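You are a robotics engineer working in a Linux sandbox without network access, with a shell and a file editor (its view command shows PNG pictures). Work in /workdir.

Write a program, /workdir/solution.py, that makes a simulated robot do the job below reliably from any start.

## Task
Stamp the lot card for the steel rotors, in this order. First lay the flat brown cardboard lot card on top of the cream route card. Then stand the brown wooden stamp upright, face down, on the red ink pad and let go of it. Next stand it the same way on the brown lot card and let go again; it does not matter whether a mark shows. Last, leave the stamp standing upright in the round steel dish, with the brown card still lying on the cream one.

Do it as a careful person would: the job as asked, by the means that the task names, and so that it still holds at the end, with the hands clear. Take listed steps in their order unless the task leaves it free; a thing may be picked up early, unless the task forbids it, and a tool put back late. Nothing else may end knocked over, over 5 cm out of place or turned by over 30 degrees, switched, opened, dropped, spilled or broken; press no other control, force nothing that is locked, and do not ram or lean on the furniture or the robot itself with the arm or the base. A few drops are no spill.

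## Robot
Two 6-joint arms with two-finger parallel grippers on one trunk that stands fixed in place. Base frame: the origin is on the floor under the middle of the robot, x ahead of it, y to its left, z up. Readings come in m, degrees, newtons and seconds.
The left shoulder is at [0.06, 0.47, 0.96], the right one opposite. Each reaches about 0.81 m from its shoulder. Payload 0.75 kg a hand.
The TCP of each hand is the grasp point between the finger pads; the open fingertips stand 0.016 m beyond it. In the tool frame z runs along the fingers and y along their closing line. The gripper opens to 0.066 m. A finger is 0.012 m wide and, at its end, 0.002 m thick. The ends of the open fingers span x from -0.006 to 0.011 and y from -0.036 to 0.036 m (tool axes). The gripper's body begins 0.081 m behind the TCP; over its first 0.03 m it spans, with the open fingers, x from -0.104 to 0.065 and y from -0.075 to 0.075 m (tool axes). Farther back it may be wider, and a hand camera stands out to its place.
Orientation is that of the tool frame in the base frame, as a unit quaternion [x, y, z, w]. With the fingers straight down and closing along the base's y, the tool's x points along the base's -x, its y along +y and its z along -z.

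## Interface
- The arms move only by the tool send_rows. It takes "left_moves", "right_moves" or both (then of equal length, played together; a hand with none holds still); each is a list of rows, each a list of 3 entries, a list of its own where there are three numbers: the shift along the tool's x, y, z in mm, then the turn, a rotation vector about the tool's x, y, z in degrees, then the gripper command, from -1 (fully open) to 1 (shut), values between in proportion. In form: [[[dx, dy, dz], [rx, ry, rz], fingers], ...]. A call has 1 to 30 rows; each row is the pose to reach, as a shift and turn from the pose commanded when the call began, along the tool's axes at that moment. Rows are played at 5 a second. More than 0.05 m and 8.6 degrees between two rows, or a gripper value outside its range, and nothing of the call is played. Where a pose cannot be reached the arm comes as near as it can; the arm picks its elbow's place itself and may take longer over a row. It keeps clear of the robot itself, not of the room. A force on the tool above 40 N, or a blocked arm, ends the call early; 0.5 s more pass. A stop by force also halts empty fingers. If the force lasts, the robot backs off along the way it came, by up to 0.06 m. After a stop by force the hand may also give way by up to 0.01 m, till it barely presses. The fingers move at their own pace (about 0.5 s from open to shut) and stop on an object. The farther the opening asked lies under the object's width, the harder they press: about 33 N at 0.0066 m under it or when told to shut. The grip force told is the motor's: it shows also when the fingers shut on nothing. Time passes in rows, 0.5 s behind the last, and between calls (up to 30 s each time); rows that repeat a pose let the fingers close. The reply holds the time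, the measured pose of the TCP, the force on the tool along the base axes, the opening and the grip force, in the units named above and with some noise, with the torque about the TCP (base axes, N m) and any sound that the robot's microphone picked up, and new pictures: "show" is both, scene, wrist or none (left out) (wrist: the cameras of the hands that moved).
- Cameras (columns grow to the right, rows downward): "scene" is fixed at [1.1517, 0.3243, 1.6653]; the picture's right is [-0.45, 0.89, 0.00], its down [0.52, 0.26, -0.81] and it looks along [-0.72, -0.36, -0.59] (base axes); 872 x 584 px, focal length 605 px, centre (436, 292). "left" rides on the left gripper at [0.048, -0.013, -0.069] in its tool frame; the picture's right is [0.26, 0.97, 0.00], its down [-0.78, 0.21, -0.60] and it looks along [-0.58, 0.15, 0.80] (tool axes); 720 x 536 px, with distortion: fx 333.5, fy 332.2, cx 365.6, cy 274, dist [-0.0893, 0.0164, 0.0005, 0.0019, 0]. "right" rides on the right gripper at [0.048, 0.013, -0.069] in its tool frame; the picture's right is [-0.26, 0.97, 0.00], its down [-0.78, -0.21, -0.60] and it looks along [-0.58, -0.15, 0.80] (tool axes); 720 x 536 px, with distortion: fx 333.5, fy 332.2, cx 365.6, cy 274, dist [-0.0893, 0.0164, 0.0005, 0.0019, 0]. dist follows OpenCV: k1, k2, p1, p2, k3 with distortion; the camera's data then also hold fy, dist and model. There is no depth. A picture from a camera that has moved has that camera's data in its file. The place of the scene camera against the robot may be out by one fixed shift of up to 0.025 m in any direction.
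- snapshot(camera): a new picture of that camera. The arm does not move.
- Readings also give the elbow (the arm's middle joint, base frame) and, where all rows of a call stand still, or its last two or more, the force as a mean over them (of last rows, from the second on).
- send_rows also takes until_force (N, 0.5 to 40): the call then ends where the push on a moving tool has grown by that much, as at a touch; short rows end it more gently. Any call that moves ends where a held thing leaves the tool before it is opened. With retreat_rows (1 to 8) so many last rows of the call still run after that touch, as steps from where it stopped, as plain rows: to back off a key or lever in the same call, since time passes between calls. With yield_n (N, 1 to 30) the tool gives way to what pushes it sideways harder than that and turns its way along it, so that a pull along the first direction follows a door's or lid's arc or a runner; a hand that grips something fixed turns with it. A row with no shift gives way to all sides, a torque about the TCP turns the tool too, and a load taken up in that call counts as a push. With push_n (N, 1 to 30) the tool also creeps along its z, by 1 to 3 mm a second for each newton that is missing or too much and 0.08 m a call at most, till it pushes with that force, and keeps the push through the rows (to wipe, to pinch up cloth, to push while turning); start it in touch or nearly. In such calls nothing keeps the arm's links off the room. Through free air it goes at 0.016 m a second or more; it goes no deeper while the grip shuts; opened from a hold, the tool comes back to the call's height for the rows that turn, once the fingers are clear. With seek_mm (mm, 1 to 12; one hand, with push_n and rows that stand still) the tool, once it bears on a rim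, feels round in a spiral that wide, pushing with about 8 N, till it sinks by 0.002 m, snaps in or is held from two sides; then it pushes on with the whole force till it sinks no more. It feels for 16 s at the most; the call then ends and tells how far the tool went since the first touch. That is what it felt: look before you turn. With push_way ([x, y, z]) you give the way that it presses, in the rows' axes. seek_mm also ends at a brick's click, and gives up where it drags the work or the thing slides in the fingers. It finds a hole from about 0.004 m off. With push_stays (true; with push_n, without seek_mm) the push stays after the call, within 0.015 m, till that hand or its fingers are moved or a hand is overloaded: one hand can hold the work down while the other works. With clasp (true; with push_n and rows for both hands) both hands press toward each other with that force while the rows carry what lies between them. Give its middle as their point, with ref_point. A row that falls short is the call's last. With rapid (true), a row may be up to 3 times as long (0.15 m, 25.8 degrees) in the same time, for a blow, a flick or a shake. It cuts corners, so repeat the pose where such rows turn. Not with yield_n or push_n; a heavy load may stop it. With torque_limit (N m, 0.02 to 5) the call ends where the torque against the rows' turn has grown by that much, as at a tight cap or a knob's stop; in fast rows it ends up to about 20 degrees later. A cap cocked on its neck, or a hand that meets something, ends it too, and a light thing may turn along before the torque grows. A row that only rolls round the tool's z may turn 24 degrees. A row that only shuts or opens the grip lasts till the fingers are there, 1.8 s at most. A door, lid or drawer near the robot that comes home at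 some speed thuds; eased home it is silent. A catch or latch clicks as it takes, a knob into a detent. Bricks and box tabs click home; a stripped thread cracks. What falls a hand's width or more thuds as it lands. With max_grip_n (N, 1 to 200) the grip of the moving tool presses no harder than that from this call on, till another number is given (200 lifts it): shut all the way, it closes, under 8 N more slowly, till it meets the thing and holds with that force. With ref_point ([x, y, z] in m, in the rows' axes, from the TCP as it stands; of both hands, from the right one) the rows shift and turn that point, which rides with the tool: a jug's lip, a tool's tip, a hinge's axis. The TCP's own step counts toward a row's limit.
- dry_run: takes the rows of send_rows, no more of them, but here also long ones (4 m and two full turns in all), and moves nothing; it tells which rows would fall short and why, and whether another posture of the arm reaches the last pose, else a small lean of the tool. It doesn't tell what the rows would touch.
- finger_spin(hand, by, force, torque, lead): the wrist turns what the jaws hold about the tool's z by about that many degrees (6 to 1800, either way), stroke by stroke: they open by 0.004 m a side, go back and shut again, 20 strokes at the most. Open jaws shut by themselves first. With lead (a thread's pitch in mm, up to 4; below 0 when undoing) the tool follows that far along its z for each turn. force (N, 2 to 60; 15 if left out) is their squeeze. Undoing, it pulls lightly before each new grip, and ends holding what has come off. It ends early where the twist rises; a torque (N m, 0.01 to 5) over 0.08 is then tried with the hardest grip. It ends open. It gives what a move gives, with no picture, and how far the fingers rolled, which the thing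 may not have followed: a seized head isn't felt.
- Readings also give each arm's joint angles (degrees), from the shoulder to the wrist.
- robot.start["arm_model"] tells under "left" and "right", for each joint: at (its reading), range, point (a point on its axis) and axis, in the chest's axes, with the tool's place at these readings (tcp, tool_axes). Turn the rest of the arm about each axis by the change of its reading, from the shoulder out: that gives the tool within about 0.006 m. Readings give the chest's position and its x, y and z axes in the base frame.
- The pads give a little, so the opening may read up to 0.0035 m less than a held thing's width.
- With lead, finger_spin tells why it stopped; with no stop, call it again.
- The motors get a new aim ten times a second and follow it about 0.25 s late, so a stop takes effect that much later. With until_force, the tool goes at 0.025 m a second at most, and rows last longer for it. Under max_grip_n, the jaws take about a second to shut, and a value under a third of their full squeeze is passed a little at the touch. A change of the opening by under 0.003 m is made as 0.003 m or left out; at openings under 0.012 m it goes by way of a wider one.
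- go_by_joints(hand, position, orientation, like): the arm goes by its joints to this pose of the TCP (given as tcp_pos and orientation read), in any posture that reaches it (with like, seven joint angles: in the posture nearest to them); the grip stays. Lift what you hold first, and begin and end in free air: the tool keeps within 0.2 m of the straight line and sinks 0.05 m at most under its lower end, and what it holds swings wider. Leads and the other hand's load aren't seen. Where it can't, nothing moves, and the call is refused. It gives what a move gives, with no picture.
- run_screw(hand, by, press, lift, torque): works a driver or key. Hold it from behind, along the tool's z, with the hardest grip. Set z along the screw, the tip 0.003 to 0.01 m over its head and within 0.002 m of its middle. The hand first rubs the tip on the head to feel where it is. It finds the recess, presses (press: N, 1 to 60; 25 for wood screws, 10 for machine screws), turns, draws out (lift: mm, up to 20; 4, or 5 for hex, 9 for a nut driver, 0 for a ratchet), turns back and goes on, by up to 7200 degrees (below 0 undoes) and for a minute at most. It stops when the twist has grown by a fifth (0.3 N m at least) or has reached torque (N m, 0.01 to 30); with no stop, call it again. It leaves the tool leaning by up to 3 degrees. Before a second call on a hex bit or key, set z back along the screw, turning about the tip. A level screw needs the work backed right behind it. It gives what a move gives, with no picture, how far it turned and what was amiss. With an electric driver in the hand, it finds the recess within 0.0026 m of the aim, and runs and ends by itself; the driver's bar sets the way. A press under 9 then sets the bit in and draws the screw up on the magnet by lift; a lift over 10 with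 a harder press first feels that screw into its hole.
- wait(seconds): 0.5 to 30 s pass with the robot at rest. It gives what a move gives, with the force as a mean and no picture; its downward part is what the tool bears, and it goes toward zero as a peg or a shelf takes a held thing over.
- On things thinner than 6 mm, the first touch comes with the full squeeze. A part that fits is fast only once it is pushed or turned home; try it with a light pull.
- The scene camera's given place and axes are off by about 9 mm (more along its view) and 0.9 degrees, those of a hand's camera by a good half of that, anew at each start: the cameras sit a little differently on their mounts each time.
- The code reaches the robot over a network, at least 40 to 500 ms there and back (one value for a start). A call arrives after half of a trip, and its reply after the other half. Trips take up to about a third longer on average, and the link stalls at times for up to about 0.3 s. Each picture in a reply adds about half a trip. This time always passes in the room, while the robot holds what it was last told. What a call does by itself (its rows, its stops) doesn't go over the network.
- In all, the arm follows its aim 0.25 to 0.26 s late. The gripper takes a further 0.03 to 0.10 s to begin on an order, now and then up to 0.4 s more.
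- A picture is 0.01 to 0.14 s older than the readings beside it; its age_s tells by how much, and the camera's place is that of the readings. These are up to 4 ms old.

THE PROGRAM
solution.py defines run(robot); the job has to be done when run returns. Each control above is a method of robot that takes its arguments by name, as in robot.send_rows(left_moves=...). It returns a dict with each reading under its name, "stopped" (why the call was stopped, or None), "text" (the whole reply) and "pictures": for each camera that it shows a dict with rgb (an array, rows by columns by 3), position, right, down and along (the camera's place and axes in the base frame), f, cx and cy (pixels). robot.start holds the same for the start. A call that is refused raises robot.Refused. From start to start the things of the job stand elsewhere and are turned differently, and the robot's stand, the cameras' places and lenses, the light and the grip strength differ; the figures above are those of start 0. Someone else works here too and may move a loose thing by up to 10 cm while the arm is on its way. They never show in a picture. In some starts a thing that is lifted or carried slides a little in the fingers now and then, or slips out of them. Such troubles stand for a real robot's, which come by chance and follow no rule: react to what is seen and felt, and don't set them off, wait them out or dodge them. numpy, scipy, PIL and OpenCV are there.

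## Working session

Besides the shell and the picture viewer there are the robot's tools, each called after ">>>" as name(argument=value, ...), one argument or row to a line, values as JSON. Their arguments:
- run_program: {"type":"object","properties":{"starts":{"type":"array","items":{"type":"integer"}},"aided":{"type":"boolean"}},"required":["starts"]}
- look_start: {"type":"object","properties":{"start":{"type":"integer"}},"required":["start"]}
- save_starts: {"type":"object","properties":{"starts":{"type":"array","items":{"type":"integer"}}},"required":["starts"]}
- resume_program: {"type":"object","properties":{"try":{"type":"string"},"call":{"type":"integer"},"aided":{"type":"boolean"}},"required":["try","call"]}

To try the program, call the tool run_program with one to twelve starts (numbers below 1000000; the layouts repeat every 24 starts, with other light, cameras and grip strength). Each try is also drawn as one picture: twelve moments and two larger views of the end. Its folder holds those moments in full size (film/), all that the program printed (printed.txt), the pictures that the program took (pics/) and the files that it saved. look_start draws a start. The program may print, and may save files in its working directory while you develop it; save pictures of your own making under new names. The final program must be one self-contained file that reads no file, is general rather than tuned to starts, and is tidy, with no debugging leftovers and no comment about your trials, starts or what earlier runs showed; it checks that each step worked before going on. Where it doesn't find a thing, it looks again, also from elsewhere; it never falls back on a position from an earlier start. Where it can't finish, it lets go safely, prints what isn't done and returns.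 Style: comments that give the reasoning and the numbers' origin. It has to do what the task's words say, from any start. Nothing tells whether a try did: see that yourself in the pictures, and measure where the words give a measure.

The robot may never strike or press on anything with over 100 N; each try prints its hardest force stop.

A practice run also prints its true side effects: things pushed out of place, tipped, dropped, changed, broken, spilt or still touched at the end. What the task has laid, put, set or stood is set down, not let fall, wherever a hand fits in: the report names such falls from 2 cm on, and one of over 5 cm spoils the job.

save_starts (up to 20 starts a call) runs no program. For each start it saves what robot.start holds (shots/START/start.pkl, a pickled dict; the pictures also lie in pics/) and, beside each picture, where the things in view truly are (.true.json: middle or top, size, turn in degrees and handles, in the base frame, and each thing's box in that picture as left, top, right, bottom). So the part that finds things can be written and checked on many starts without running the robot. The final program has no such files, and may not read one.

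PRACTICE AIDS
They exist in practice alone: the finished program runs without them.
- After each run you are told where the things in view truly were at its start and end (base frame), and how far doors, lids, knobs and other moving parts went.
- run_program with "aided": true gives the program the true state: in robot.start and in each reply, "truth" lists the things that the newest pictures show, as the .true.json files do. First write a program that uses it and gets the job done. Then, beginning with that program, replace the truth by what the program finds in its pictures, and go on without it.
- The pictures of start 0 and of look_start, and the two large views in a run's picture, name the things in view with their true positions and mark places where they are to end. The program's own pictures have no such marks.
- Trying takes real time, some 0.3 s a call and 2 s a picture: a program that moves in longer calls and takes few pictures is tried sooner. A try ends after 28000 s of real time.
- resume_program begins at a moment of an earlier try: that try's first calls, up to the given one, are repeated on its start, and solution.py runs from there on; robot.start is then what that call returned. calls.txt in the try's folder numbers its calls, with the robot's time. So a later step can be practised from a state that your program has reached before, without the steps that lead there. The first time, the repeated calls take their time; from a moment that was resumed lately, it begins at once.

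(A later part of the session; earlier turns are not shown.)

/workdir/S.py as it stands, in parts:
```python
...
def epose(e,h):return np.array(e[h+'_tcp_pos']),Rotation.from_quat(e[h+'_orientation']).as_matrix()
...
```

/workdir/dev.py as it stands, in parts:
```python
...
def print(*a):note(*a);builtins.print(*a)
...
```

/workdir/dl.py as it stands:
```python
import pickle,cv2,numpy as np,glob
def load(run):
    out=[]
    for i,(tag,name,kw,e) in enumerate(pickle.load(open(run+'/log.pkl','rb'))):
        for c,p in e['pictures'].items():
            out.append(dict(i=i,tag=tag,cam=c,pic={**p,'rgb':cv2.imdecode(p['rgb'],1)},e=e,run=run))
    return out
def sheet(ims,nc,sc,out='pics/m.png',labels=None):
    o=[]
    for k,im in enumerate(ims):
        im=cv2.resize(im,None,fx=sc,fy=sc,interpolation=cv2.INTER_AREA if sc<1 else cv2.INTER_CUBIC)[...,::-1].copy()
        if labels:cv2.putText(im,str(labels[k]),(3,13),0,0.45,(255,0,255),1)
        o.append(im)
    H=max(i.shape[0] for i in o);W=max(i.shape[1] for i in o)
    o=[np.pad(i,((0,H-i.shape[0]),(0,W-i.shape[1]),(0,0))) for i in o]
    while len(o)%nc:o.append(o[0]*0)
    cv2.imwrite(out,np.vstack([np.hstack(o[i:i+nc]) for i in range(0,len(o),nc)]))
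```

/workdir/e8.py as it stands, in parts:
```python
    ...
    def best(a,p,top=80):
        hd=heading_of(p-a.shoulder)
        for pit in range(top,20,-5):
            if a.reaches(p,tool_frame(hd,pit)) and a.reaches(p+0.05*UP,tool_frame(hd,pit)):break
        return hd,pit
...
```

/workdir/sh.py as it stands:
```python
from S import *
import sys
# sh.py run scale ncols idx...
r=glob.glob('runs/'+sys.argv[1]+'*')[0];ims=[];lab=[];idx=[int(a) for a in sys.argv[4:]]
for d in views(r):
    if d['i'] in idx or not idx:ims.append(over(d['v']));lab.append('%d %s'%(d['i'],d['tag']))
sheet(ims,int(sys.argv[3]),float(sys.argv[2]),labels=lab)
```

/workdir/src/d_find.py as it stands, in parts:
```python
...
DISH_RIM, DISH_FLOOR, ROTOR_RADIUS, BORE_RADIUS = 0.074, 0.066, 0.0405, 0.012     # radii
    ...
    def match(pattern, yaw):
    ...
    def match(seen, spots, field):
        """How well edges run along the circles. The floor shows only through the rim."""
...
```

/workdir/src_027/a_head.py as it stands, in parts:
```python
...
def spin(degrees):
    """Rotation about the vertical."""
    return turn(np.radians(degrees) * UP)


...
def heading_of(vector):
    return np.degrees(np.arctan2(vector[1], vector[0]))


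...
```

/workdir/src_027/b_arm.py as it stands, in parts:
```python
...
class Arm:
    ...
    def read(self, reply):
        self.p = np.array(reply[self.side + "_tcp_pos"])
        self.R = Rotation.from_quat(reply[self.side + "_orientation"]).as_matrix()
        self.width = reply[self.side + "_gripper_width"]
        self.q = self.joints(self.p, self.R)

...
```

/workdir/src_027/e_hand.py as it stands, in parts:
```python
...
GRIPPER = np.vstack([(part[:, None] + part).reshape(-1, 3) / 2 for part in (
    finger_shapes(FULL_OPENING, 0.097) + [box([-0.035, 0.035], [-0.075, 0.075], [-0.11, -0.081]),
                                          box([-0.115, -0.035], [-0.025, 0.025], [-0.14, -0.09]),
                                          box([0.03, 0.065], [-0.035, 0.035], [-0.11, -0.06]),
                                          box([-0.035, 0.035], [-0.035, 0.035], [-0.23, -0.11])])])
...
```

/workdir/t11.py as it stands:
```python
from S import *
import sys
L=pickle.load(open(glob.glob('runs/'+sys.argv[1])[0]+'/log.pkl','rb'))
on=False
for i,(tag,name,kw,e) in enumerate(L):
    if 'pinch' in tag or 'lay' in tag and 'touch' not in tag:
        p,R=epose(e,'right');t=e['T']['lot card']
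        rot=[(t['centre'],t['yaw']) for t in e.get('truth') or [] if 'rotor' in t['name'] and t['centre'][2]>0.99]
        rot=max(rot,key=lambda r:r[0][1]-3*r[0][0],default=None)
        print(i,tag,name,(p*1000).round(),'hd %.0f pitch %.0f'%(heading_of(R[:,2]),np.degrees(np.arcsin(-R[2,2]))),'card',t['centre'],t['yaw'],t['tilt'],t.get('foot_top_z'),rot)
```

>>> run_program(
  starts=[24300,24325,24350,24375,24400,24425,24450,24475,24500,24525,24550,24575],
  aided=true,
)

```text
start 24300: the program ran to its end; ended at 272 s after 165 calls; force stops 0; side effects: none; picture: runs/034_start24300/film.png
truly, at the start (base frame, m): lot card middle [0.659, -0.404, 1.02], turned -90.0 degrees; route card middle [0.35, -0.135, 0.8], turned -84.0 degrees; inspection stamp middle [0.285, 0.04, 0.835], turned 3.0 degrees; ink pad middle [0.406, 0.006, 0.807], turned 56.0 degrees; dish top [0.397, 0.188, 0.814], turned -103.0 degrees; shipping box middle [0.35, 0.38, 0.855], turned -90.0 degrees; large rotor middle [0.532, -0.672, 0.997], turned -85.0 degrees; large rotor middle [0.537, -0.589, 0.997], turned -72.0 degrees; large rotor middle [0.532, -0.672, 0.953], turned -81.0 degrees; bronze bush middle [0.303, -0.552, 0.814], turned -90.0 degrees; scored bush middle [0.276, -0.532, 0.814], turned -90.0 degrees; bronze bush middle [0.37, -0.602, 0.814], turned -90.0 degrees; large rotor middle [0.537, -0.589, 0.953], turned -56.0 degrees; large rotor middle [0.529, -0.506, 0.997], turned -82.0 degrees; large rotor middle [0.532, -0.671, 0.909], turned -70.0 degrees; right parts cupboard door middle [0.279, 0.818, 0.92], turned to 0.0 degrees (shut 0.0, open 105.0)
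truly, at the end (base frame, m): lot card middle [0.35, -0.137, 0.802], turned -51.0 degrees; route card middle [0.353, -0.13, 0.8], turned -84.0 degrees; inspection stamp middle [0.39, 0.177, 0.849], turned 99.0 degrees; ink pad middle [0.406, 0.006, 0.807], turned 56.0 degrees; dish top [0.397, 0.188, 0.814], turned -103.0 degrees; large rotor middle [0.529, -0.506, 0.997], turned -82.0 degrees; large rotor middle [0.537, -0.424, 0.997], turned -60.0 degrees; large rotor middle [0.522, -0.341, 0.997], turned -57.0 degrees; large rotor middle [0.53, -0.506, 0.953], turned -72.0 degrees; large rotor middle [0.537, -0.589, 0.997], turned -72.0 degrees; large rotor middle [0.537, -0.423, 0.953], turned -88.0 degrees; large rotor middle [0.522, -0.341, 0.953], turned -86.0 degrees; open carton middle [0.361, -0.472, 0.861], turned -90.0 degrees; shipping box middle [0.35, 0.38, 0.855], turned -90.0 degrees; large rotor middle [0.537, -0.589, 0.953], turned -56.0 degrees; large rotor middle [0.53, -0.506, 0.909], turned -69.0 degrees
truly, parts that move: right parts cupboard door turns from 0 (shut) to 105 (open) degrees: 0 at the start, 0 to 0 on the way, 0 at the end
margin 31
margin 34
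margin 52
The job is done.

start 24325: the program ran to its end; ended at 277 s after 168 calls; force stops 0; side effects: none; picture: runs/034_start24325/film.png
truly, at the start (base frame, m): lot card middle [0.659, -0.254, 1.02], turned -90.0 degrees; route card middle [0.35, 0.015, 0.8], turned -84.0 degrees; inspection stamp middle [0.26, 0.159, 0.835], turned -129.0 degrees; ink pad middle [0.409, 0.169, 0.807], turned 179.0 degrees; dish top [0.34, 0.306, 0.814], turned 1.0 degrees; large rotor middle [0.532, -0.522, 0.997], turned -85.0 degrees; large rotor middle [0.532, -0.522, 0.953], turned -81.0 degrees; large rotor middle [0.536, -0.439, 0.997], turned -72.0 degrees; steel parts dish middle [0.34, 0.306, 0.821], turned 1.0 degrees; large rotor middle [0.532, -0.522, 0.909], turned -70.0 degrees; large rotor middle [0.537, -0.439, 0.953], turned -56.0 degrees; large rotor middle [0.617, -0.526, 0.997], turned -78.0 degrees; bronze bush middle [0.37, -0.452, 0.814], turned -90.0 degrees; large rotor middle [0.532, -0.522, 0.866], turned -88.0 degrees; large rotor middle [0.529, -0.356, 0.997], turned -82.0 degrees; large rotor middle [0.617, -0.526, 0.953], turned -67.0 degrees
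truly, at the end (base frame, m): lot card middle [0.357, 0.016, 0.802], turned -48.0 degrees; route card middle [0.353, 0.015, 0.8], turned -84.0 degrees; inspection stamp middle [0.325, 0.311, 0.849], turned -123.0 degrees; ink pad middle [0.41, 0.169, 0.807], turned 179.0 degrees; dish top [0.34, 0.306, 0.814], turned 1.0 degrees; large rotor middle [0.536, -0.439, 0.997], turned -72.0 degrees; large rotor middle [0.532, -0.522, 0.997], turned -85.0 degrees; large rotor middle [0.529, -0.356, 0.997], turned -82.0 degrees; large rotor middle [0.537, -0.439, 0.953], turned -56.0 degrees; large rotor middle [0.532, -0.522, 0.953], turned -81.0 degrees; large rotor middle [0.53, -0.356, 0.953], turned -72.0 degrees; large rotor middle [0.537, -0.274, 0.997], turned -60.0 degrees; shipping box middle [0.35, 0.53, 0.855], turned -90.0 degrees; large rotor middle [0.537, -0.439, 0.909], turned -84.0 degrees; large rotor middle [0.532, -0.522, 0.909], turned -70.0 degrees; bronze bush middle [0.303, -0.402, 0.814], turned -90.0 degrees
margin 33
margin 40
margin 50
The job is done.

start 24350: the program ran to its end; ended at 287 s after 171 calls; force stops 0; side effects: none; picture: runs/034_start24350/film.png
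truly, at the start (base frame, m): lot card middle [0.709, -0.454, 1.02], turned -90.0 degrees; route card middle [0.4, -0.185, 0.8], turned -84.0 degrees; inspection stamp middle [0.407, -0.046, 0.835], turned 64.0 degrees; ink pad middle [0.52, 0.06, 0.807], turned -55.0 degrees; dish top [0.357, 0.151, 0.814], turned -2.0 degrees; shipping box middle [0.4, 0.33, 0.855], turned -90.0 degrees; scored bush middle [0.326, -0.582, 0.814], turned -90.0 degrees; bronze bush middle [0.353, -0.602, 0.814], turned -90.0 degrees; large rotor middle [0.582, -0.722, 0.997], turned -85.0 degrees; bronze bush middle [0.42, -0.652, 0.814], turned -90.0 degrees; large rotor middle [0.587, -0.639, 0.997], turned -72.0 degrees; open carton middle [0.411, -0.522, 0.861], turned -90.0 degrees; large rotor middle [0.582, -0.722, 0.953], turned -81.0 degrees; bronze bush middle [0.359, -0.502, 0.814], turned -90.0 degrees; large rotor middle [0.579, -0.556, 0.997], turned -82.0 degrees; right parts cupboard door middle [0.329, 0.768, 0.92], turned to 0.0 degrees (shut 0.0, open 105.0)
truly, at the end (base frame, m): lot card middle [0.414, -0.184, 0.802], turned -38.0 degrees; route card middle [0.402, -0.187, 0.8], turned -84.0 degrees; inspection stamp middle [0.357, 0.138, 0.849], turned 93.0 degrees; ink pad middle [0.521, 0.06, 0.807], turned -55.0 degrees; dish top [0.357, 0.151, 0.814], turned -2.0 degrees; large rotor middle [0.572, -0.391, 0.997], turned -57.0 degrees; large rotor middle [0.587, -0.474, 0.997], turned -60.0 degrees; large rotor middle [0.579, -0.556, 0.997], turned -82.0 degrees; large rotor middle [0.572, -0.391, 0.953], turned -86.0 degrees; open carton middle [0.411, -0.522, 0.861], turned -90.0 degrees; large rotor middle [0.587, -0.473, 0.953], turned -88.0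 degrees; bronze bush middle [0.368, -0.402, 0.814], turned -90.0 degrees; bronze bush middle [0.359, -0.502, 0.814], turned -90.0 degrees; shipping box middle [0.4, 0.33, 0.855], turned -90.0 degrees; large rotor middle [0.58, -0.556, 0.953], turned -72.0 degrees; bronze bush middle [0.418, -0.452, 0.814], turned -90.0 degrees
truly, parts that move: right parts cupboard door turns from 0 (shut) to 105 (open) degrees: 0 at the start, 0 to 0 on the way, 0 at the end
margin 31
margin 34
margin 53
The job is done.

start 24375: the program ran to its end; ended at 299 s after 156 calls; force stops 0; side effects: none; picture: runs/034_start24375/film.png
truly, at the start (base frame, m): lot card middle [0.659, -0.254, 1.02], turned -90.0 degrees; route card middle [0.35, 0.015, 0.8], turned -84.0 degrees; inspection stamp middle [0.255, 0.184, 0.835], turned -110.0 degrees; ink pad middle [0.49, 0.063, 0.807], turned -7.0 degrees; dish top [0.386, 0.338, 0.814], turned -177.0 degrees; large rotor middle [0.532, -0.522, 0.997], turned -85.0 degrees; large rotor middle [0.532, -0.522, 0.953], turned -81.0 degrees; large rotor middle [0.537, -0.439, 0.997], turned -72.0 degrees; large rotor middle [0.532, -0.521, 0.909], turned -70.0 degrees; large rotor middle [0.617, -0.526, 0.997], turned -78.0 degrees; bronze bush middle [0.37, -0.452, 0.814], turned -90.0 degrees; large rotor middle [0.532, -0.522, 0.866], turned -88.0 degrees; large rotor middle [0.529, -0.356, 0.997], turned -82.0 degrees; large rotor middle [0.537, -0.439, 0.909], turned -84.0 degrees; bronze bush middle [0.303, -0.402, 0.814], turned -90.0 degrees; large rotor middle [0.617, -0.526, 0.953], turned -67.0 degrees
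truly, at the end (base frame, m): lot card middle [0.356, 0.014, 0.802], turned -50.0 degrees; route card middle [0.353, 0.016, 0.8], turned -84.0 degrees; inspection stamp middle [0.376, 0.339, 0.849], turned -94.0 degrees; ink pad middle [0.49, 0.063, 0.807], turned -8.0 degrees; dish top [0.386, 0.338, 0.814], turned -177.0 degrees; large rotor middle [0.537, -0.439, 0.997], turned -72.0 degrees; large rotor middle [0.532, -0.522, 0.997], turned -85.0 degrees; large rotor middle [0.529, -0.356, 0.997], turned -82.0 degrees; large rotor middle [0.537, -0.439, 0.953], turned -56.0 degrees; large rotor middle [0.532, -0.522, 0.953], turned -81.0 degrees; large rotor middle [0.53, -0.356, 0.953], turned -72.0 degrees; large rotor middle [0.537, -0.274, 0.997], turned -60.0 degrees; shipping box middle [0.35, 0.53, 0.855], turned -90.0 degrees; large rotor middle [0.537, -0.439, 0.909], turned -84.0 degrees; large rotor middle [0.532, -0.521, 0.909], turned -70.0 degrees; bronze bush middle [0.303, -0.402, 0.814], turned -90.0 degrees
margin 33
margin 40
margin 61
The job is done.

start 24400: the program ran to its end; ended at 308 s after 165 calls; force stops 0; side effects: none; picture: runs/034_start24400/film.png
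truly, at the start (base frame, m): lot card middle [0.709, -0.454, 1.02], turned -90.0 degrees; route card middle [0.4, -0.185, 0.8], turned -84.0 degrees; inspection stamp middle [0.383, -0.023, 0.835], turned 14.0 degrees; ink pad middle [0.493, -0.066, 0.807], turned -9.0 degrees; dish top [0.523, 0.125, 0.814], turned -89.0 degrees; large rotor middle [0.572, -0.392, 0.997], turned -57.0 degrees; shipping box middle [0.4, 0.33, 0.855], turned -90.0 degrees; large rotor middle [0.572, -0.391, 0.953], turned -86.0 degrees; bronze bush middle [0.368, -0.402, 0.814], turned -90.0 degrees; large rotor middle [0.587, -0.474, 0.997], turned -60.0 degrees; large rotor middle [0.572, -0.392, 0.909], turned -76.0 degrees; large rotor middle [0.587, -0.473, 0.953], turned -89.0 degrees; bronze bush middle [0.418, -0.452, 0.814], turned -90.0 degrees; large rotor middle [0.655, -0.396, 0.997], turned -60.0 degrees; open carton middle [0.41, -0.522, 0.861], turned -90.0 degrees; bronze bush middle [0.359, -0.502, 0.814], turned -90.0 degrees
truly, at the end (base frame, m): lot card middle [0.407, -0.182, 0.802], turned -51.0 degrees; route card middle [0.403, -0.183, 0.8], turned -84.0 degrees; inspection stamp middle [0.519, 0.114, 0.849], turned 76.0 degrees; ink pad middle [0.494, -0.065, 0.807], turned -9.0 degrees; dish top [0.523, 0.125, 0.814], turned -89.0 degrees; large rotor middle [0.572, -0.392, 0.997], turned -57.0 degrees; large rotor middle [0.587, -0.474, 0.997], turned -60.0 degrees; large rotor middle [0.579, -0.556, 0.997], turned -82.0 degrees; large rotor middle [0.572, -0.391, 0.953], turned -86.0 degrees; open carton middle [0.41, -0.522, 0.861], turned -90.0 degrees; large rotor middle [0.587, -0.473, 0.953], turned -88.0 degrees; bronze bush middle [0.359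, -0.502, 0.814], turned -90.0 degrees; bronze bush middle [0.368, -0.402, 0.814], turned -90.0 degrees; shipping box middle [0.4, 0.33, 0.855], turned -90.0 degrees; large rotor middle [0.58, -0.556, 0.953], turned -72.0 degrees; bronze bush middle [0.418, -0.452, 0.814], turned -90.0 degrees
truly, parts that move: right parts cupboard door turns from 0 (shut) to 105 (open) degrees: 0 at the start, 0 to 0 on the way, 0 at the end
margin 26
margin 35
margin 55
The job is done.

start 24425: the program ran to its end; ended at 262 s after 163 calls; force stops 0; side effects: none; picture: runs/034_start24425/film.png
truly, at the start (base frame, m): lot card middle [0.709, -0.404, 1.02], turned -90.0 degrees; route card middle [0.4, -0.135, 0.8], turned -84.0 degrees; inspection stamp middle [0.336, 0.06, 0.835], turned 132.0 degrees; ink pad middle [0.522, -0.009, 0.807], turned 41.0 degrees; dish top [0.363, 0.191, 0.814], turned 11.0 degrees; shipping box middle [0.4, 0.38, 0.855], turned -90.0 degrees; scored bush middle [0.326, -0.532, 0.814], turned -90.0 degrees; bronze bush middle [0.353, -0.552, 0.814], turned -90.0 degrees; large rotor middle [0.582, -0.672, 0.997], turned -85.0 degrees; bronze bush middle [0.42, -0.602, 0.814], turned -90.0 degrees; large rotor middle [0.587, -0.589, 0.997], turned -72.0 degrees; large rotor middle [0.582, -0.672, 0.953], turned -81.0 degrees; right parts cupboard door middle [0.329, 0.818, 0.92], turned to 0.0 degrees (shut 0.0, open 105.0); open carton middle [0.411, -0.472, 0.861], turned -90.0 degrees; large rotor middle [0.587, -0.589, 0.953], turned -56.0 degrees; large rotor middle [0.579, -0.506, 0.997], turned -82.0 degrees
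truly, at the end (base frame, m): lot card middle [0.408, -0.134, 0.802], turned -46.0 degrees; route card middle [0.403, -0.136, 0.8], turned -84.0 degrees; inspection stamp middle [0.347, 0.198, 0.849], turned 169.0 degrees; ink pad middle [0.523, -0.01, 0.807], turned 41.0 degrees; dish top [0.363, 0.191, 0.814], turned 11.0 degrees; large rotor middle [0.579, -0.506, 0.997], turned -82.0 degrees; large rotor middle [0.587, -0.424, 0.997], turned -60.0 degrees; large rotor middle [0.572, -0.341, 0.997], turned -57.0 degrees; open carton middle [0.411, -0.472, 0.861], turned -90.0 degrees; shipping box middle [0.4, 0.38, 0.855], turned -90.0 degrees; bronze bush middle [0.359, -0.452, 0.814], turned -90.0 degrees; large rotor middle [0.58, -0.506, 0.953], turned -72.0 degrees; large rotor middle [0.587, -0.423, 0.953], turned -88.0 degrees; scored bush middle [0.326, -0.532, 0.814], turned -90.0 degrees; large rotor middle [0.587, -0.589, 0.997], turned -72.0 degrees; large rotor middle [0.572, -0.341, 0.953], turned -86.0 degrees
truly, parts that move: right parts cupboard door turns from 0 (shut) to 105 (open) degrees: 0 at the start, 0 to 0 on the way, 0 at the end
margin 33
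margin 34
margin 46
The job is done.

start 24450: the program ran to its end; ended at 267 s after 161 calls; force stops 0; side effects: none; picture: runs/034_start24450/film.png
truly, at the start (base frame, m): lot card middle [0.659, -0.354, 1.02], turned -90.0 degrees; route card middle [0.35, -0.085, 0.8], turned -84.0 degrees; inspection stamp middle [0.321, 0.066, 0.835], turned -91.0 degrees; ink pad middle [0.477, 0.022, 0.807], turned -5.0 degrees; dish top [0.402, 0.239, 0.814], turned -161.0 degrees; shipping box middle [0.35, 0.43, 0.855], turned -90.0 degrees; large rotor middle [0.532, -0.622, 0.997], turned -85.0 degrees; large rotor middle [0.532, -0.622, 0.953], turned -81.0 degrees; large rotor middle [0.537, -0.539, 0.997], turned -72.0 degrees; bronze bush middle [0.37, -0.552, 0.814], turned -90.0 degrees; bronze bush middle [0.303, -0.502, 0.814], turned -90.0 degrees; large rotor middle [0.532, -0.621, 0.909], turned -70.0 degrees; large rotor middle [0.537, -0.539, 0.953], turned -56.0 degrees; scored bush middle [0.276, -0.482, 0.814], turned -90.0 degrees; large rotor middle [0.529, -0.456, 0.997], turned -82.0 degrees; large rotor middle [0.537, -0.539, 0.909], turned -84.0 degrees
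truly, at the end (base frame, m): lot card middle [0.345, -0.097, 0.802], turned -50.0 degrees; route card middle [0.352, -0.085, 0.8], turned -84.0 degrees; inspection stamp middle [0.397, 0.243, 0.849], turned -25.0 degrees; ink pad middle [0.478, 0.021, 0.807], turned -5.0 degrees; dish top [0.402, 0.239, 0.814], turned -161.0 degrees; large rotor middle [0.529, -0.456, 0.997], turned -82.0 degrees; large rotor middle [0.537, -0.539, 0.997], turned -72.0 degrees; large rotor middle [0.537, -0.374, 0.997], turned -60.0 degrees; large rotor middle [0.53, -0.456, 0.953], turned -72.0 degrees; large rotor middle [0.522, -0.291, 0.997], turned -57.0 degrees; large rotor middle [0.537, -0.539, 0.953], turned -56.0 degrees; large rotor middle [0.537, -0.373, 0.953], turned -88.0 degrees; shipping box middle [0.35, 0.43, 0.855], turned -90.0 degrees; large rotor middle [0.532, -0.622, 0.997], turned -85.0 degrees; open carton middle [0.361, -0.422, 0.861], turned -90.0 degrees; large rotor middle [0.53, -0.456, 0.909], turned -69.0 degrees
margin 30
margin 34
margin 62
The job is done.

start 24475: the program ran to its end; ended at 262 s after 162 calls; force stops 0; side effects: none; picture: runs/034_start24475/film.png
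truly, at the start (base frame, m): lot card middle [0.659, -0.454, 1.02], turned -90.0 degrees; route card middle [0.35, -0.185, 0.8], turned -84.0 degrees; inspection stamp middle [0.355, -0.083, 0.835], turned 34.0 degrees; ink pad middle [0.471, -0.079, 0.807], turned -10.0 degrees; dish top [0.381, 0.132, 0.814], turned -36.0 degrees; shipping box middle [0.35, 0.33, 0.855], turned -90.0 degrees; scored bush middle [0.276, -0.582, 0.814], turned -90.0 degrees; bronze bush middle [0.303, -0.602, 0.814], turned -90.0 degrees; large rotor middle [0.532, -0.722, 0.997], turned -85.0 degrees; large rotor middle [0.537, -0.639, 0.997], turned -72.0 degrees; bronze bush middle [0.37, -0.652, 0.814], turned -90.0 degrees; large rotor middle [0.532, -0.722, 0.953], turned -81.0 degrees; open carton middle [0.361, -0.522, 0.861], turned -90.0 degrees; large rotor middle [0.529, -0.556, 0.997], turned -82.0 degrees; large rotor middle [0.537, -0.639, 0.953], turned -56.0 degrees; bronze bush middle [0.309, -0.502, 0.814], turned -90.0 degrees
truly, at the end (base frame, m): lot card middle [0.361, -0.188, 0.802], turned -50.0 degrees; route card middle [0.364, -0.176, 0.8], turned -83.0 degrees; inspection stamp middle [0.369, 0.123, 0.849], turned 62.0 degrees; ink pad middle [0.472, -0.078, 0.807], turned -10.0 degrees; dish top [0.381, 0.132, 0.814], turned -36.0 degrees; large rotor middle [0.522, -0.391, 0.997], turned -57.0 degrees; large rotor middle [0.537, -0.474, 0.997], turned -60.0 degrees; large rotor middle [0.529, -0.556, 0.997], turned -82.0 degrees; large rotor middle [0.522, -0.391, 0.953], turned -86.0 degrees; large rotor middle [0.537, -0.473, 0.953], turned -88.0 degrees; large rotor middle [0.53, -0.556, 0.953], turned -72.0 degrees; open carton middle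 [0.361, -0.522, 0.861], turned -90.0 degrees; large rotor middle [0.537, -0.639, 0.997], turned -72.0 degrees; large rotor middle [0.522, -0.392, 0.909], turned -76.0 degrees; large rotor middle [0.537, -0.473, 0.909], turned -58.0 degrees; large rotor middle [0.605, -0.396, 0.997], turned -60.0 degrees
truly, parts that move: right parts cupboard door turns from 0 (shut) to 105 (open) degrees: 0 at the start, 0 to 0 on the way, 0 at the end
margin 34
margin 34
margin 56
The job is done.

start 24500: the program ran to its end; ended at 303 s after 163 calls; force stops 0; side effects: none; picture: runs/034_start24500/film.png
truly, at the start (base frame, m): lot card middle [0.659, -0.304, 1.02], turned -90.0 degrees; route card middle [0.35, -0.035, 0.8], turned -84.0 degrees; inspection stamp middle [0.34, 0.065, 0.835], turned -27.0 degrees; ink pad middle [0.47, 0.031, 0.807], turned -60.0 degrees; dish top [0.386, 0.258, 0.814], turned -178.0 degrees; large rotor middle [0.532, -0.572, 0.997], turned -85.0 degrees; large rotor middle [0.532, -0.572, 0.953], turned -81.0 degrees; large rotor middle [0.537, -0.489, 0.997], turned -72.0 degrees; large rotor middle [0.532, -0.571, 0.909], turned -70.0 degrees; steel parts dish middle [0.386, 0.258, 0.821], turned -178.0 degrees; large rotor middle [0.537, -0.489, 0.953], turned -56.0 degrees; bronze bush middle [0.37, -0.502, 0.814], turned -90.0 degrees; bronze bush middle [0.303, -0.452, 0.814], turned -90.0 degrees; large rotor middle [0.617, -0.576, 0.997], turned -78.0 degrees; scored bush middle [0.276, -0.432, 0.814], turned -90.0 degrees; large rotor middle [0.532, -0.572, 0.866], turned -88.0 degrees
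truly, at the end (base frame, m): lot card middle [0.348, -0.043, 0.802], turned -50.0 degrees; route card middle [0.352, -0.035, 0.8], turned -84.0 degrees; inspection stamp middle [0.37, 0.264, 0.849], turned -4.0 degrees; ink pad middle [0.471, 0.03, 0.807], turned -60.0 degrees; dish top [0.386, 0.258, 0.814], turned -178.0 degrees; large rotor middle [0.529, -0.406, 0.997], turned -82.0 degrees; large rotor middle [0.537, -0.489, 0.997], turned -72.0 degrees; large rotor middle [0.532, -0.572, 0.997], turned -85.0 degrees; large rotor middle [0.53, -0.406, 0.953], turned -72.0 degrees; large rotor middle [0.537, -0.324, 0.997], turned -60.0 degrees; large rotor middle [0.537, -0.489, 0.953], turned -56.0 degrees; shipping box middle [0.35, 0.48, 0.855], turned -90.0 degrees; large rotor middle [0.532, -0.572, 0.953], turned -81.0 degrees; open carton middle [0.361, -0.372, 0.861], turned -90.0 degrees; large rotor middle [0.537, -0.323, 0.953], turned -88.0 degrees; large rotor middle [0.53, -0.406, 0.909], turned -69.0 degrees
margin 35
margin 44
margin 45
The job is done.

start 24525: the program ran to its end; ended at 290 s after 163 calls; force stops 0; side effects: none; picture: runs/034_start24525/film.png
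truly, at the start (base frame, m): lot card middle [0.659, -0.404, 1.02], turned -90.0 degrees; route card middle [0.35, -0.135, 0.8], turned -84.0 degrees; inspection stamp middle [0.335, -0.023, 0.835], turned -28.0 degrees; ink pad middle [0.444, 0.004, 0.807], turned 43.0 degrees; dish top [0.386, 0.174, 0.814], turned -155.0 degrees; shipping box middle [0.35, 0.38, 0.855], turned -90.0 degrees; large rotor middle [0.532, -0.672, 0.997], turned -85.0 degrees; large rotor middle [0.536, -0.589, 0.997], turned -72.0 degrees; bronze bush middle [0.303, -0.552, 0.814], turned -90.0 degrees; large rotor middle [0.532, -0.672, 0.953], turned -81.0 degrees; scored bush middle [0.275, -0.532, 0.814], turned -90.0 degrees; bronze bush middle [0.37, -0.602, 0.814], turned -90.0 degrees; large rotor middle [0.537, -0.589, 0.953], turned -56.0 degrees; large rotor middle [0.529, -0.506, 0.997], turned -82.0 degrees; large rotor middle [0.532, -0.672, 0.909], turned -70.0 degrees; open carton middle [0.36, -0.472, 0.861], turned -90.0 degrees
truly, at the end (base frame, m): lot card middle [0.358, -0.141, 0.802], turned -52.0 degrees; route card middle [0.355, -0.134, 0.8], turned -84.0 degrees; inspection stamp middle [0.374, 0.176, 0.849], turned 34.0 degrees; ink pad middle [0.445, 0.003, 0.807], turned 43.0 degrees; dish top [0.386, 0.174, 0.814], turned -155.0 degrees; large rotor middle [0.529, -0.506, 0.997], turned -82.0 degrees; large rotor middle [0.537, -0.424, 0.997], turned -60.0 degrees; large rotor middle [0.522, -0.342, 0.997], turned -57.0 degrees; large rotor middle [0.53, -0.506, 0.953], turned -72.0 degrees; large rotor middle [0.536, -0.589, 0.997], turned -72.0 degrees; large rotor middle [0.537, -0.423, 0.953], turned -88.0 degrees; large rotor middle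 [0.522, -0.341, 0.953], turned -86.0 degrees; open carton middle [0.36, -0.472, 0.861], turned -90.0 degrees; shipping box middle [0.35, 0.38, 0.855], turned -90.0 degrees; large rotor middle [0.537, -0.589, 0.953], turned -56.0 degrees; large rotor middle [0.53, -0.506, 0.909], turned -69.0 degrees
margin 26
margin 39
margin 52
The job is done.

start 24550: the program ran to its end; ended at 277 s after 171 calls; force stops 0; side effects: none; picture: runs/034_start24550/film.png
truly, at the start (base frame, m): lot card middle [0.659, -0.354, 1.02], turned -90.0 degrees; route card middle [0.35, -0.085, 0.8], turned -84.0 degrees; inspection stamp middle [0.277, 0.104, 0.835], turned 104.0 degrees; ink pad middle [0.477, 0.031, 0.807], turned 71.0 degrees; dish top [0.458, 0.241, 0.814], turned 174.0 degrees; large rotor middle [0.532, -0.622, 0.997], turned -85.0 degrees; large rotor middle [0.532, -0.622, 0.953], turned -81.0 degrees; large rotor middle [0.537, -0.539, 0.997], turned -72.0 degrees; large rotor middle [0.537, -0.539, 0.953], turned -56.0 degrees; large rotor middle [0.532, -0.621, 0.909], turned -70.0 degrees; bronze bush middle [0.37, -0.552, 0.814], turned -90.0 degrees; bronze bush middle [0.303, -0.502, 0.814], turned -90.0 degrees; large rotor middle [0.529, -0.456, 0.997], turned -82.0 degrees; scored bush middle [0.276, -0.482, 0.814], turned -90.0 degrees; steel parts dish middle [0.458, 0.241, 0.821], turned 174.0 degrees; large rotor middle [0.617, -0.626, 0.997], turned -78.0 degrees
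truly, at the end (base frame, m): lot card middle [0.366, -0.076, 0.802], turned -41.0 degrees; route card middle [0.352, -0.087, 0.8], turned -84.0 degrees; inspection stamp middle [0.446, 0.251, 0.849], turned -134.0 degrees; ink pad middle [0.476, 0.031, 0.807], turned 71.0 degrees; dish top [0.458, 0.241, 0.814], turned 174.0 degrees; large rotor middle [0.529, -0.456, 0.997], turned -82.0 degrees; large rotor middle [0.537, -0.374, 0.997], turned -60.0 degrees; large rotor middle [0.537, -0.539, 0.997], turned -72.0 degrees; large rotor middle [0.53, -0.456, 0.953], turned -72.0 degrees; large rotor middle [0.522, -0.291, 0.997], turned -57.0 degrees; large rotor middle [0.537, -0.373, 0.953], turned -88.0 degrees; shipping box middle [0.35, 0.43, 0.855], turned -90.0 degrees; large rotor middle [0.537, -0.539, 0.953], turned -56.0 degrees; open carton middle [0.361, -0.422, 0.861], turned -90.0 degrees; large rotor middle [0.532, -0.622, 0.997], turned -85.0 degrees; large rotor middle [0.522, -0.291, 0.953], turned -86.0 degrees
margin 25
margin 43
margin 50
The job is done.

start 24575: the program ran to its end; ended at 280 s after 165 calls; force stops 0; side effects: none; picture: runs/034_start24575/film.png
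truly, at the start (base frame, m): lot card middle [0.659, -0.404, 1.02], turned -90.0 degrees; route card middle [0.35, -0.135, 0.8], turned -84.0 degrees; inspection stamp middle [0.281, 0.007, 0.835], turned 113.0 degrees; ink pad middle [0.477, -0.042, 0.807], turned 7.0 degrees; dish top [0.472, 0.124, 0.814], turned 17.0 degrees; shipping box middle [0.35, 0.38, 0.855], turned -90.0 degrees; large rotor middle [0.532, -0.672, 0.997], turned -85.0 degrees; bronze bush middle [0.303, -0.552, 0.814], turned -90.0 degrees; large rotor middle [0.537, -0.589, 0.997], turned -72.0 degrees; scored bush middle [0.276, -0.532, 0.814], turned -90.0 degrees; large rotor middle [0.532, -0.672, 0.953], turned -81.0 degrees; bronze bush middle [0.37, -0.602, 0.814], turned -90.0 degrees; large rotor middle [0.537, -0.589, 0.953], turned -56.0 degrees; right parts cupboard door middle [0.279, 0.818, 0.92], turned to 0.0 degrees (shut 0.0, open 105.0); large rotor middle [0.529, -0.506, 0.997], turned -82.0 degrees; large rotor middle [0.532, -0.671, 0.909], turned -70.0 degrees
truly, at the end (base frame, m): lot card middle [0.347, -0.137, 0.802], turned -48.0 degrees; route card middle [0.355, -0.137, 0.8], turned -84.0 degrees; inspection stamp middle [0.463, 0.125, 0.849], turned -150.0 degrees; ink pad middle [0.477, -0.042, 0.807], turned 7.0 degrees; dish top [0.472, 0.124, 0.814], turned 17.0 degrees; large rotor middle [0.529, -0.506, 0.997], turned -82.0 degrees; large rotor middle [0.537, -0.423, 0.997], turned -60.0 degrees; large rotor middle [0.525, -0.341, 0.997], turned -57.0 degrees; large rotor middle [0.53, -0.506, 0.953], turned -72.0 degrees; large rotor middle [0.537, -0.423, 0.953], turned -88.0 degrees; large rotor middle [0.537, -0.589, 0.997], turned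 -72.0 degrees; large rotor middle [0.522, -0.341, 0.953], turned -86.0 degrees; shipping box middle [0.35, 0.38, 0.855], turned -90.0 degrees; open carton middle [0.361, -0.472, 0.861], turned -90.0 degrees; large rotor middle [0.537, -0.589, 0.953], turned -56.0 degrees; large rotor middle [0.53, -0.506, 0.909], turned -69.0 degrees
truly, parts that move: right parts cupboard door turns from 0 (shut) to 105 (open) degrees: 0 at the start, 0 to 0 on the way, 0 at the end
margin 35
margin 42
margin 56
The job is done.
```

```bash
cd /workdir; cp -r src src_033; python chk.py 034 | cut -c1-150
```

```text
034_start24300 [-3. -7.] drags 2 pinches 1 drift [10, 4, 1, 14] fall [1, 1, 0] rotor 0 
034_start24325 [4. 1.] drags 2 pinches 1 drift [8, 2, 2, 4] fall [0, 0, 0] rotor 1 
034_start24350 [12.  3.] drags 2 pinches 1 drift [30, 3, 13, 13] fall [1, 1, 0] rotor 0 
034_start24375 [ 3. -2.] drags 2 pinches 1 drift [10, 7, 3, 5] fall [0, 1, 0] rotor 0 
034_start24400 [4. 1.] drags 2 pinches 1 drift [19, 2, 3, 20] fall [0, 1, 1] rotor 0 
034_start24425 [5. 2.] drags 2 pinches 1 drift [14, 2, 2, 3] fall [0, 1, 0] rotor 0 
034_start24450 [ -7. -12.] drags 2 pinches 1 drift [9, 2, 2, 5] fall [0, 1, 0] rotor 0 
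034_start24475 [ -3. -12.] drags 2 pinches 1 drift [12, 2, 2, 5] fall [0, 1, 0] rotor 0  
    SHIFT 59 route card [ 0.354 -0.178  0.8  ] [ 0.363 -0.177  0.8  ] -83.0 0
034_start24500 [-4. -8.] drags 2 pinches 1 drift [16, 2, 1, 2] fall [0, 0, 0] rotor 0 
034_start24525 [ 3. -7.] drags 2 pinches 1 drift [16, 2, 2, 6] fall [0, 1, 0] rotor 1 
034_start24550 [14. 11.] drags 3 pinches 1 drift [26, 17, 4, 21] fall [2, 0, 0] rotor 0 
034_start24575 [-8.  0.] drags 2 pinches 1 drift [9, 5, 3, 7] fall [0, 1, 0] rotor 3 (45, 'pinch/set_fingers')
```

```bash
cd /workdir; python t11.py 034_start24575 | head -11 | cut -c1-150; sed -n '1,/pinch (/p' runs/034_start24575/notes.txt | grep -v SHIFT | cut -c1-140; python - <<'EOF'
from S import *
# clearance of the lower finger from the rotors at the pinch, by the read pose (mm)
for r in sorted(glob.glob('runs/03[34]*')):
    L=pickle.load(open(r+'/log.pkl','rb'));j=next(j for j,l in enumerate(L) if 'pinch/set_f' in l[0]);e=L[j-1][3]
    rot=np.array([t['centre'] for l in L[:j] for t in l[3].get('truth') or [] if 'rotor' in t['name'] and t['centre'][2]>0.99])
    p,R=epose(e,'right');low=GRIPPER[GRIPPER[:,1]>-0.01]@R.T+p;c=e['T']['lot card']['centre'];hd=heading_of(R[:,2])
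    print(r[14:],round(1000*(np.linalg.norm((low[:,None]-rot)[...,:2],axis=2).min()-ROTOR_RADIUS)),((c-p)@spin(hd)*1000).round(),end=' | ')
EOF
```

```text
37 pinch/travel send_rows [ 403. -342. 1135.] hd -26 pitch 56 card [0.505, -0.381, 1.02] -82.0 0 [1.018, 1.021] ([0.522, -0.341, 0.997], -57.0)
38 pinch/move send_rows [ 366. -353. 1118.] hd -25 pitch 30 card [0.505, -0.381, 1.02] -82.0 0 [1.018, 1.021] ([0.522, -0.341, 0.997], -57.0)
39 pinch snapshot [ 366. -353. 1118.] hd -25 pitch 30 card [0.505, -0.381, 1.02] -82.0 0 [1.018, 1.021] ([0.522, -0.341, 0.997], -57.0)
40 pinch/move send_rows [ 418. -358. 1073.] hd -27 pitch -2 card [0.505, -0.381, 1.02] -82.0 0 [1.018, 1.021] ([0.522, -0.341, 0.997], -57.0)
41 pinch/move send_rows [ 419. -359. 1014.] hd -27 pitch -3 card [0.505, -0.381, 1.02] -82.0 0 [1.018, 1.021] ([0.522, -0.341, 0.997], -57.0)
42 pinch/move send_rows [ 448. -370. 1014.] hd -28 pitch -2 card [0.505, -0.381, 1.02] -82.0 0 [1.018, 1.021] ([0.522, -0.341, 0.997], -57.0)
43 pinch/move send_rows [ 459. -376. 1013.] hd -27 pitch -2 card [0.505, -0.381, 1.02] -82.0 0 [1.018, 1.021] ([0.522, -0.341, 0.997], -57.0)
44 pinch/move send_rows [ 473. -383. 1014.] hd -27 pitch -2 card [0.505, -0.381, 1.02] -82.0 0 [1.018, 1.021] ([0.522, -0.341, 0.997], -57.0)
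45 pinch/set_fingers send_rows [ 472. -384. 1023.] hd -27 pitch -4 card [0.51, -0.38, 1.022] -80.0 7 [1.011, 1.033] ([0.525, -0.341, 0.997], -57.0)
46 lay/move send_rows [ 472. -384. 1058.] hd -27 pitch -4 card [0.51, -0.38, 1.055] -80.0 2 [1.049, 1.061] ([0.525, -0.341, 0.997], -57.0)
47 lay/move send_rows [ 481. -383. 1058.] hd -27 pitch -4 card [0.519, -0.379, 1.055] -80.0 2 [1.049, 1.061] ([0.525, -0.341, 0.997], -57.0)
 #4 seek_route_card/survey route 0.67 err(-5 -24) dyaw 2 lean(0.0 0.0) rise 0 true [ 0.35  -0.135  0.8  ] -84.0 0
 #6 seek_on_rotors/survey lot c 0.96 err(-3 -2) dyaw -33 lean(1.3 -0.6) rise 12 true [ 0.659 -0.404  1.02 ] -90.0 0
 #8 study lot c 0.97 err(-3 4) dyaw -33 lean(1.1 -1.3) rise 6 true [ 0.659 -0.404  1.02 ] -90.0 0
 #8 plan_drag (array([-0.1513,  0.0158,  0.    ]), 0)
 #10 drag lot c 0.98 err(1 1) dyaw -33 lean(1.1 -1.4) rise 8 true [ 0.659 -0.404  1.02 ] -90.0 0
 #16 touch 1.0341 off [-1. -0.  4.] z 1.0337
 #24 study lot c 0.95 err(-4 5) dyaw -33 lean(1.5 -1.1) rise 7 true [ 0.542 -0.39   1.02 ] -84.0 0
 #24 plan_drag (array([-0.0393,  0.0058,  0.    ]), 0)
 #26 drag lot c 0.94 err(-0 1) dyaw -33 lean(1.0 -1.0) rise 8 true [ 0.542 -0.39   1.02 ] -84.0 0
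 #31 touch 1.0351 off [1. 0. 4.] z 1.0334
 #36 study lot c 0.96 err(-4 3) dyaw -33 lean(1.4 -1.2) rise 7 true [ 0.505 -0.381  1.02 ] -82.0 0
 #39 pinch lot c 0.95 err(0 -13) dyaw -35 lean(2.8 1.1) rise 9 true [ 0.505 -0.381  1.02 ] -82.0 0
 #45 fingers 0.0 0.0034
 #45 pinch (array([-0.0105,  0.    ,  0.0327]), np.float64(0.0))
24000 23 [35. 28.  7.] | 24025 17 [44. -3. 13.] | 24050 11 [27.  4. -4.] | 24075 7 [47. -2.  3.] | 24100 13 [38. 10. -0.] | 24125 -6 [ 39. -16. -14.] | 24150 15 [39.  5.  4.] | 24175 11 [38. 11. -1.] | 24200 12 [38. 12. -1.] | 24225 19 [39. 11. -2.] | 24250 19 [34. 14. -1.] | 24275 24 [33. 21. 12.] | 24300 24 [38. 14.  8.] | 24325 15 [39.  8. -1.] | 24350 8 [ 37.   2. -11.] | 24375 13 [40.  0.  5.] | 24400 14 [41. 12.  6.] | 24425 7 [40.  2. -6.] | 24450 17 [33.  9.  7.] | 24475 16 [38.  9. 10.] | 24500 15 [26. 12.  1.] | 24525 22 [41. 12.  8.] | 24550 1 [38.  3. -8.] | 24575 18 [28. 17.  6.] | 
```

```bash
cd /workdir; cat > t19.py <<'EOF'
from S import *
import re,sys
sc={}
for r in sorted(sum((glob.glob('runs/'+a+'*') for a in sys.argv[1:]),[])):
    N=open(r+'/notes.txt').read().split('\n');best={}
    for l in N:
        m=re.match(r' #(\d+) (\S+) (inspe|ink p|dish|lot c|route) (none|\d\S+)',l)
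        if m:
            t=m[2].split('/');k=('stands' if 'stands_on' in t else t[-1] if t[-1]!='survey' else t[-2]+'S',m[3],m[1])
            best[k]=max(best.get(k,0),0 if m[4]=='none' else float(m[4]))
    for k,v in best.items():sc.setdefault(k[:2],[]).append((v,r[14:]+':'+k[2]))
for k,v in sorted(sc.items()):
    if min(v)[0]<0.8 and k!=('seek_on_table','route'):print(k,len(v),' '.join('%.2f@%s'%x for x in sorted(v)[:4]),'med',np.median([x[0] for x in v]))
EOF
python t19.py 033 034; python sh.py 033_start24200 0.6 2 159
```

```text
('lay', 'route') 26 0.54@24350:48 0.56@24200:48 0.56@24200:50 0.61@24050:62 med 0.65
('seek_on_rotorsS', 'lot c') 24 0.66@24125:6 0.75@24350:6 0.76@24275:5 0.84@24075:5 med 0.96
('seek_route_cardS', 'route') 24 0.46@24025:3 0.52@24200:3 0.55@24275:3 0.56@24075:3 med 0.62
('stands', 'dish') 25 0.00@24200:159 0.82@24475:158 0.86@24025:160 0.87@24000:156 med 0.92
('stands', 'inspe') 73 0.78@24575:130 0.89@24450:126 0.91@24350:100 0.91@24400:126 med 0.96
('sweepS', 'dish') 48 0.63@24175:67 0.70@24375:64 0.72@24025:67 0.74@24275:64 med 0.935
('sweepS', 'ink p') 48 0.00@24000:61 0.00@24100:67 0.00@24400:62 0.00@24575:66 med 0.96
('sweepS', 'inspe') 48 0.00@24300:66 0.00@24350:66 0.00@24375:64 0.00@24550:78 med 0.905
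('sweepS', 'lot c') 48 0.00@24175:67 0.52@24000:61 0.63@24125:67 0.70@24425:66 med 0.97
('take', 'inspe') 219 0.71@24400:106 0.72@24350:146 0.72@24400:75 0.76@24350:110 med 0.96
('unmoved', 'dish') 24 0.67@24250:138 0.67@24425:144 0.67@24450:142 0.70@24175:147 med 0.78
('unmoved', 'lot c') 24 0.57@24250:109 0.58@24575:114 0.61@24500:112 0.62@24375:107 med 0.765
```

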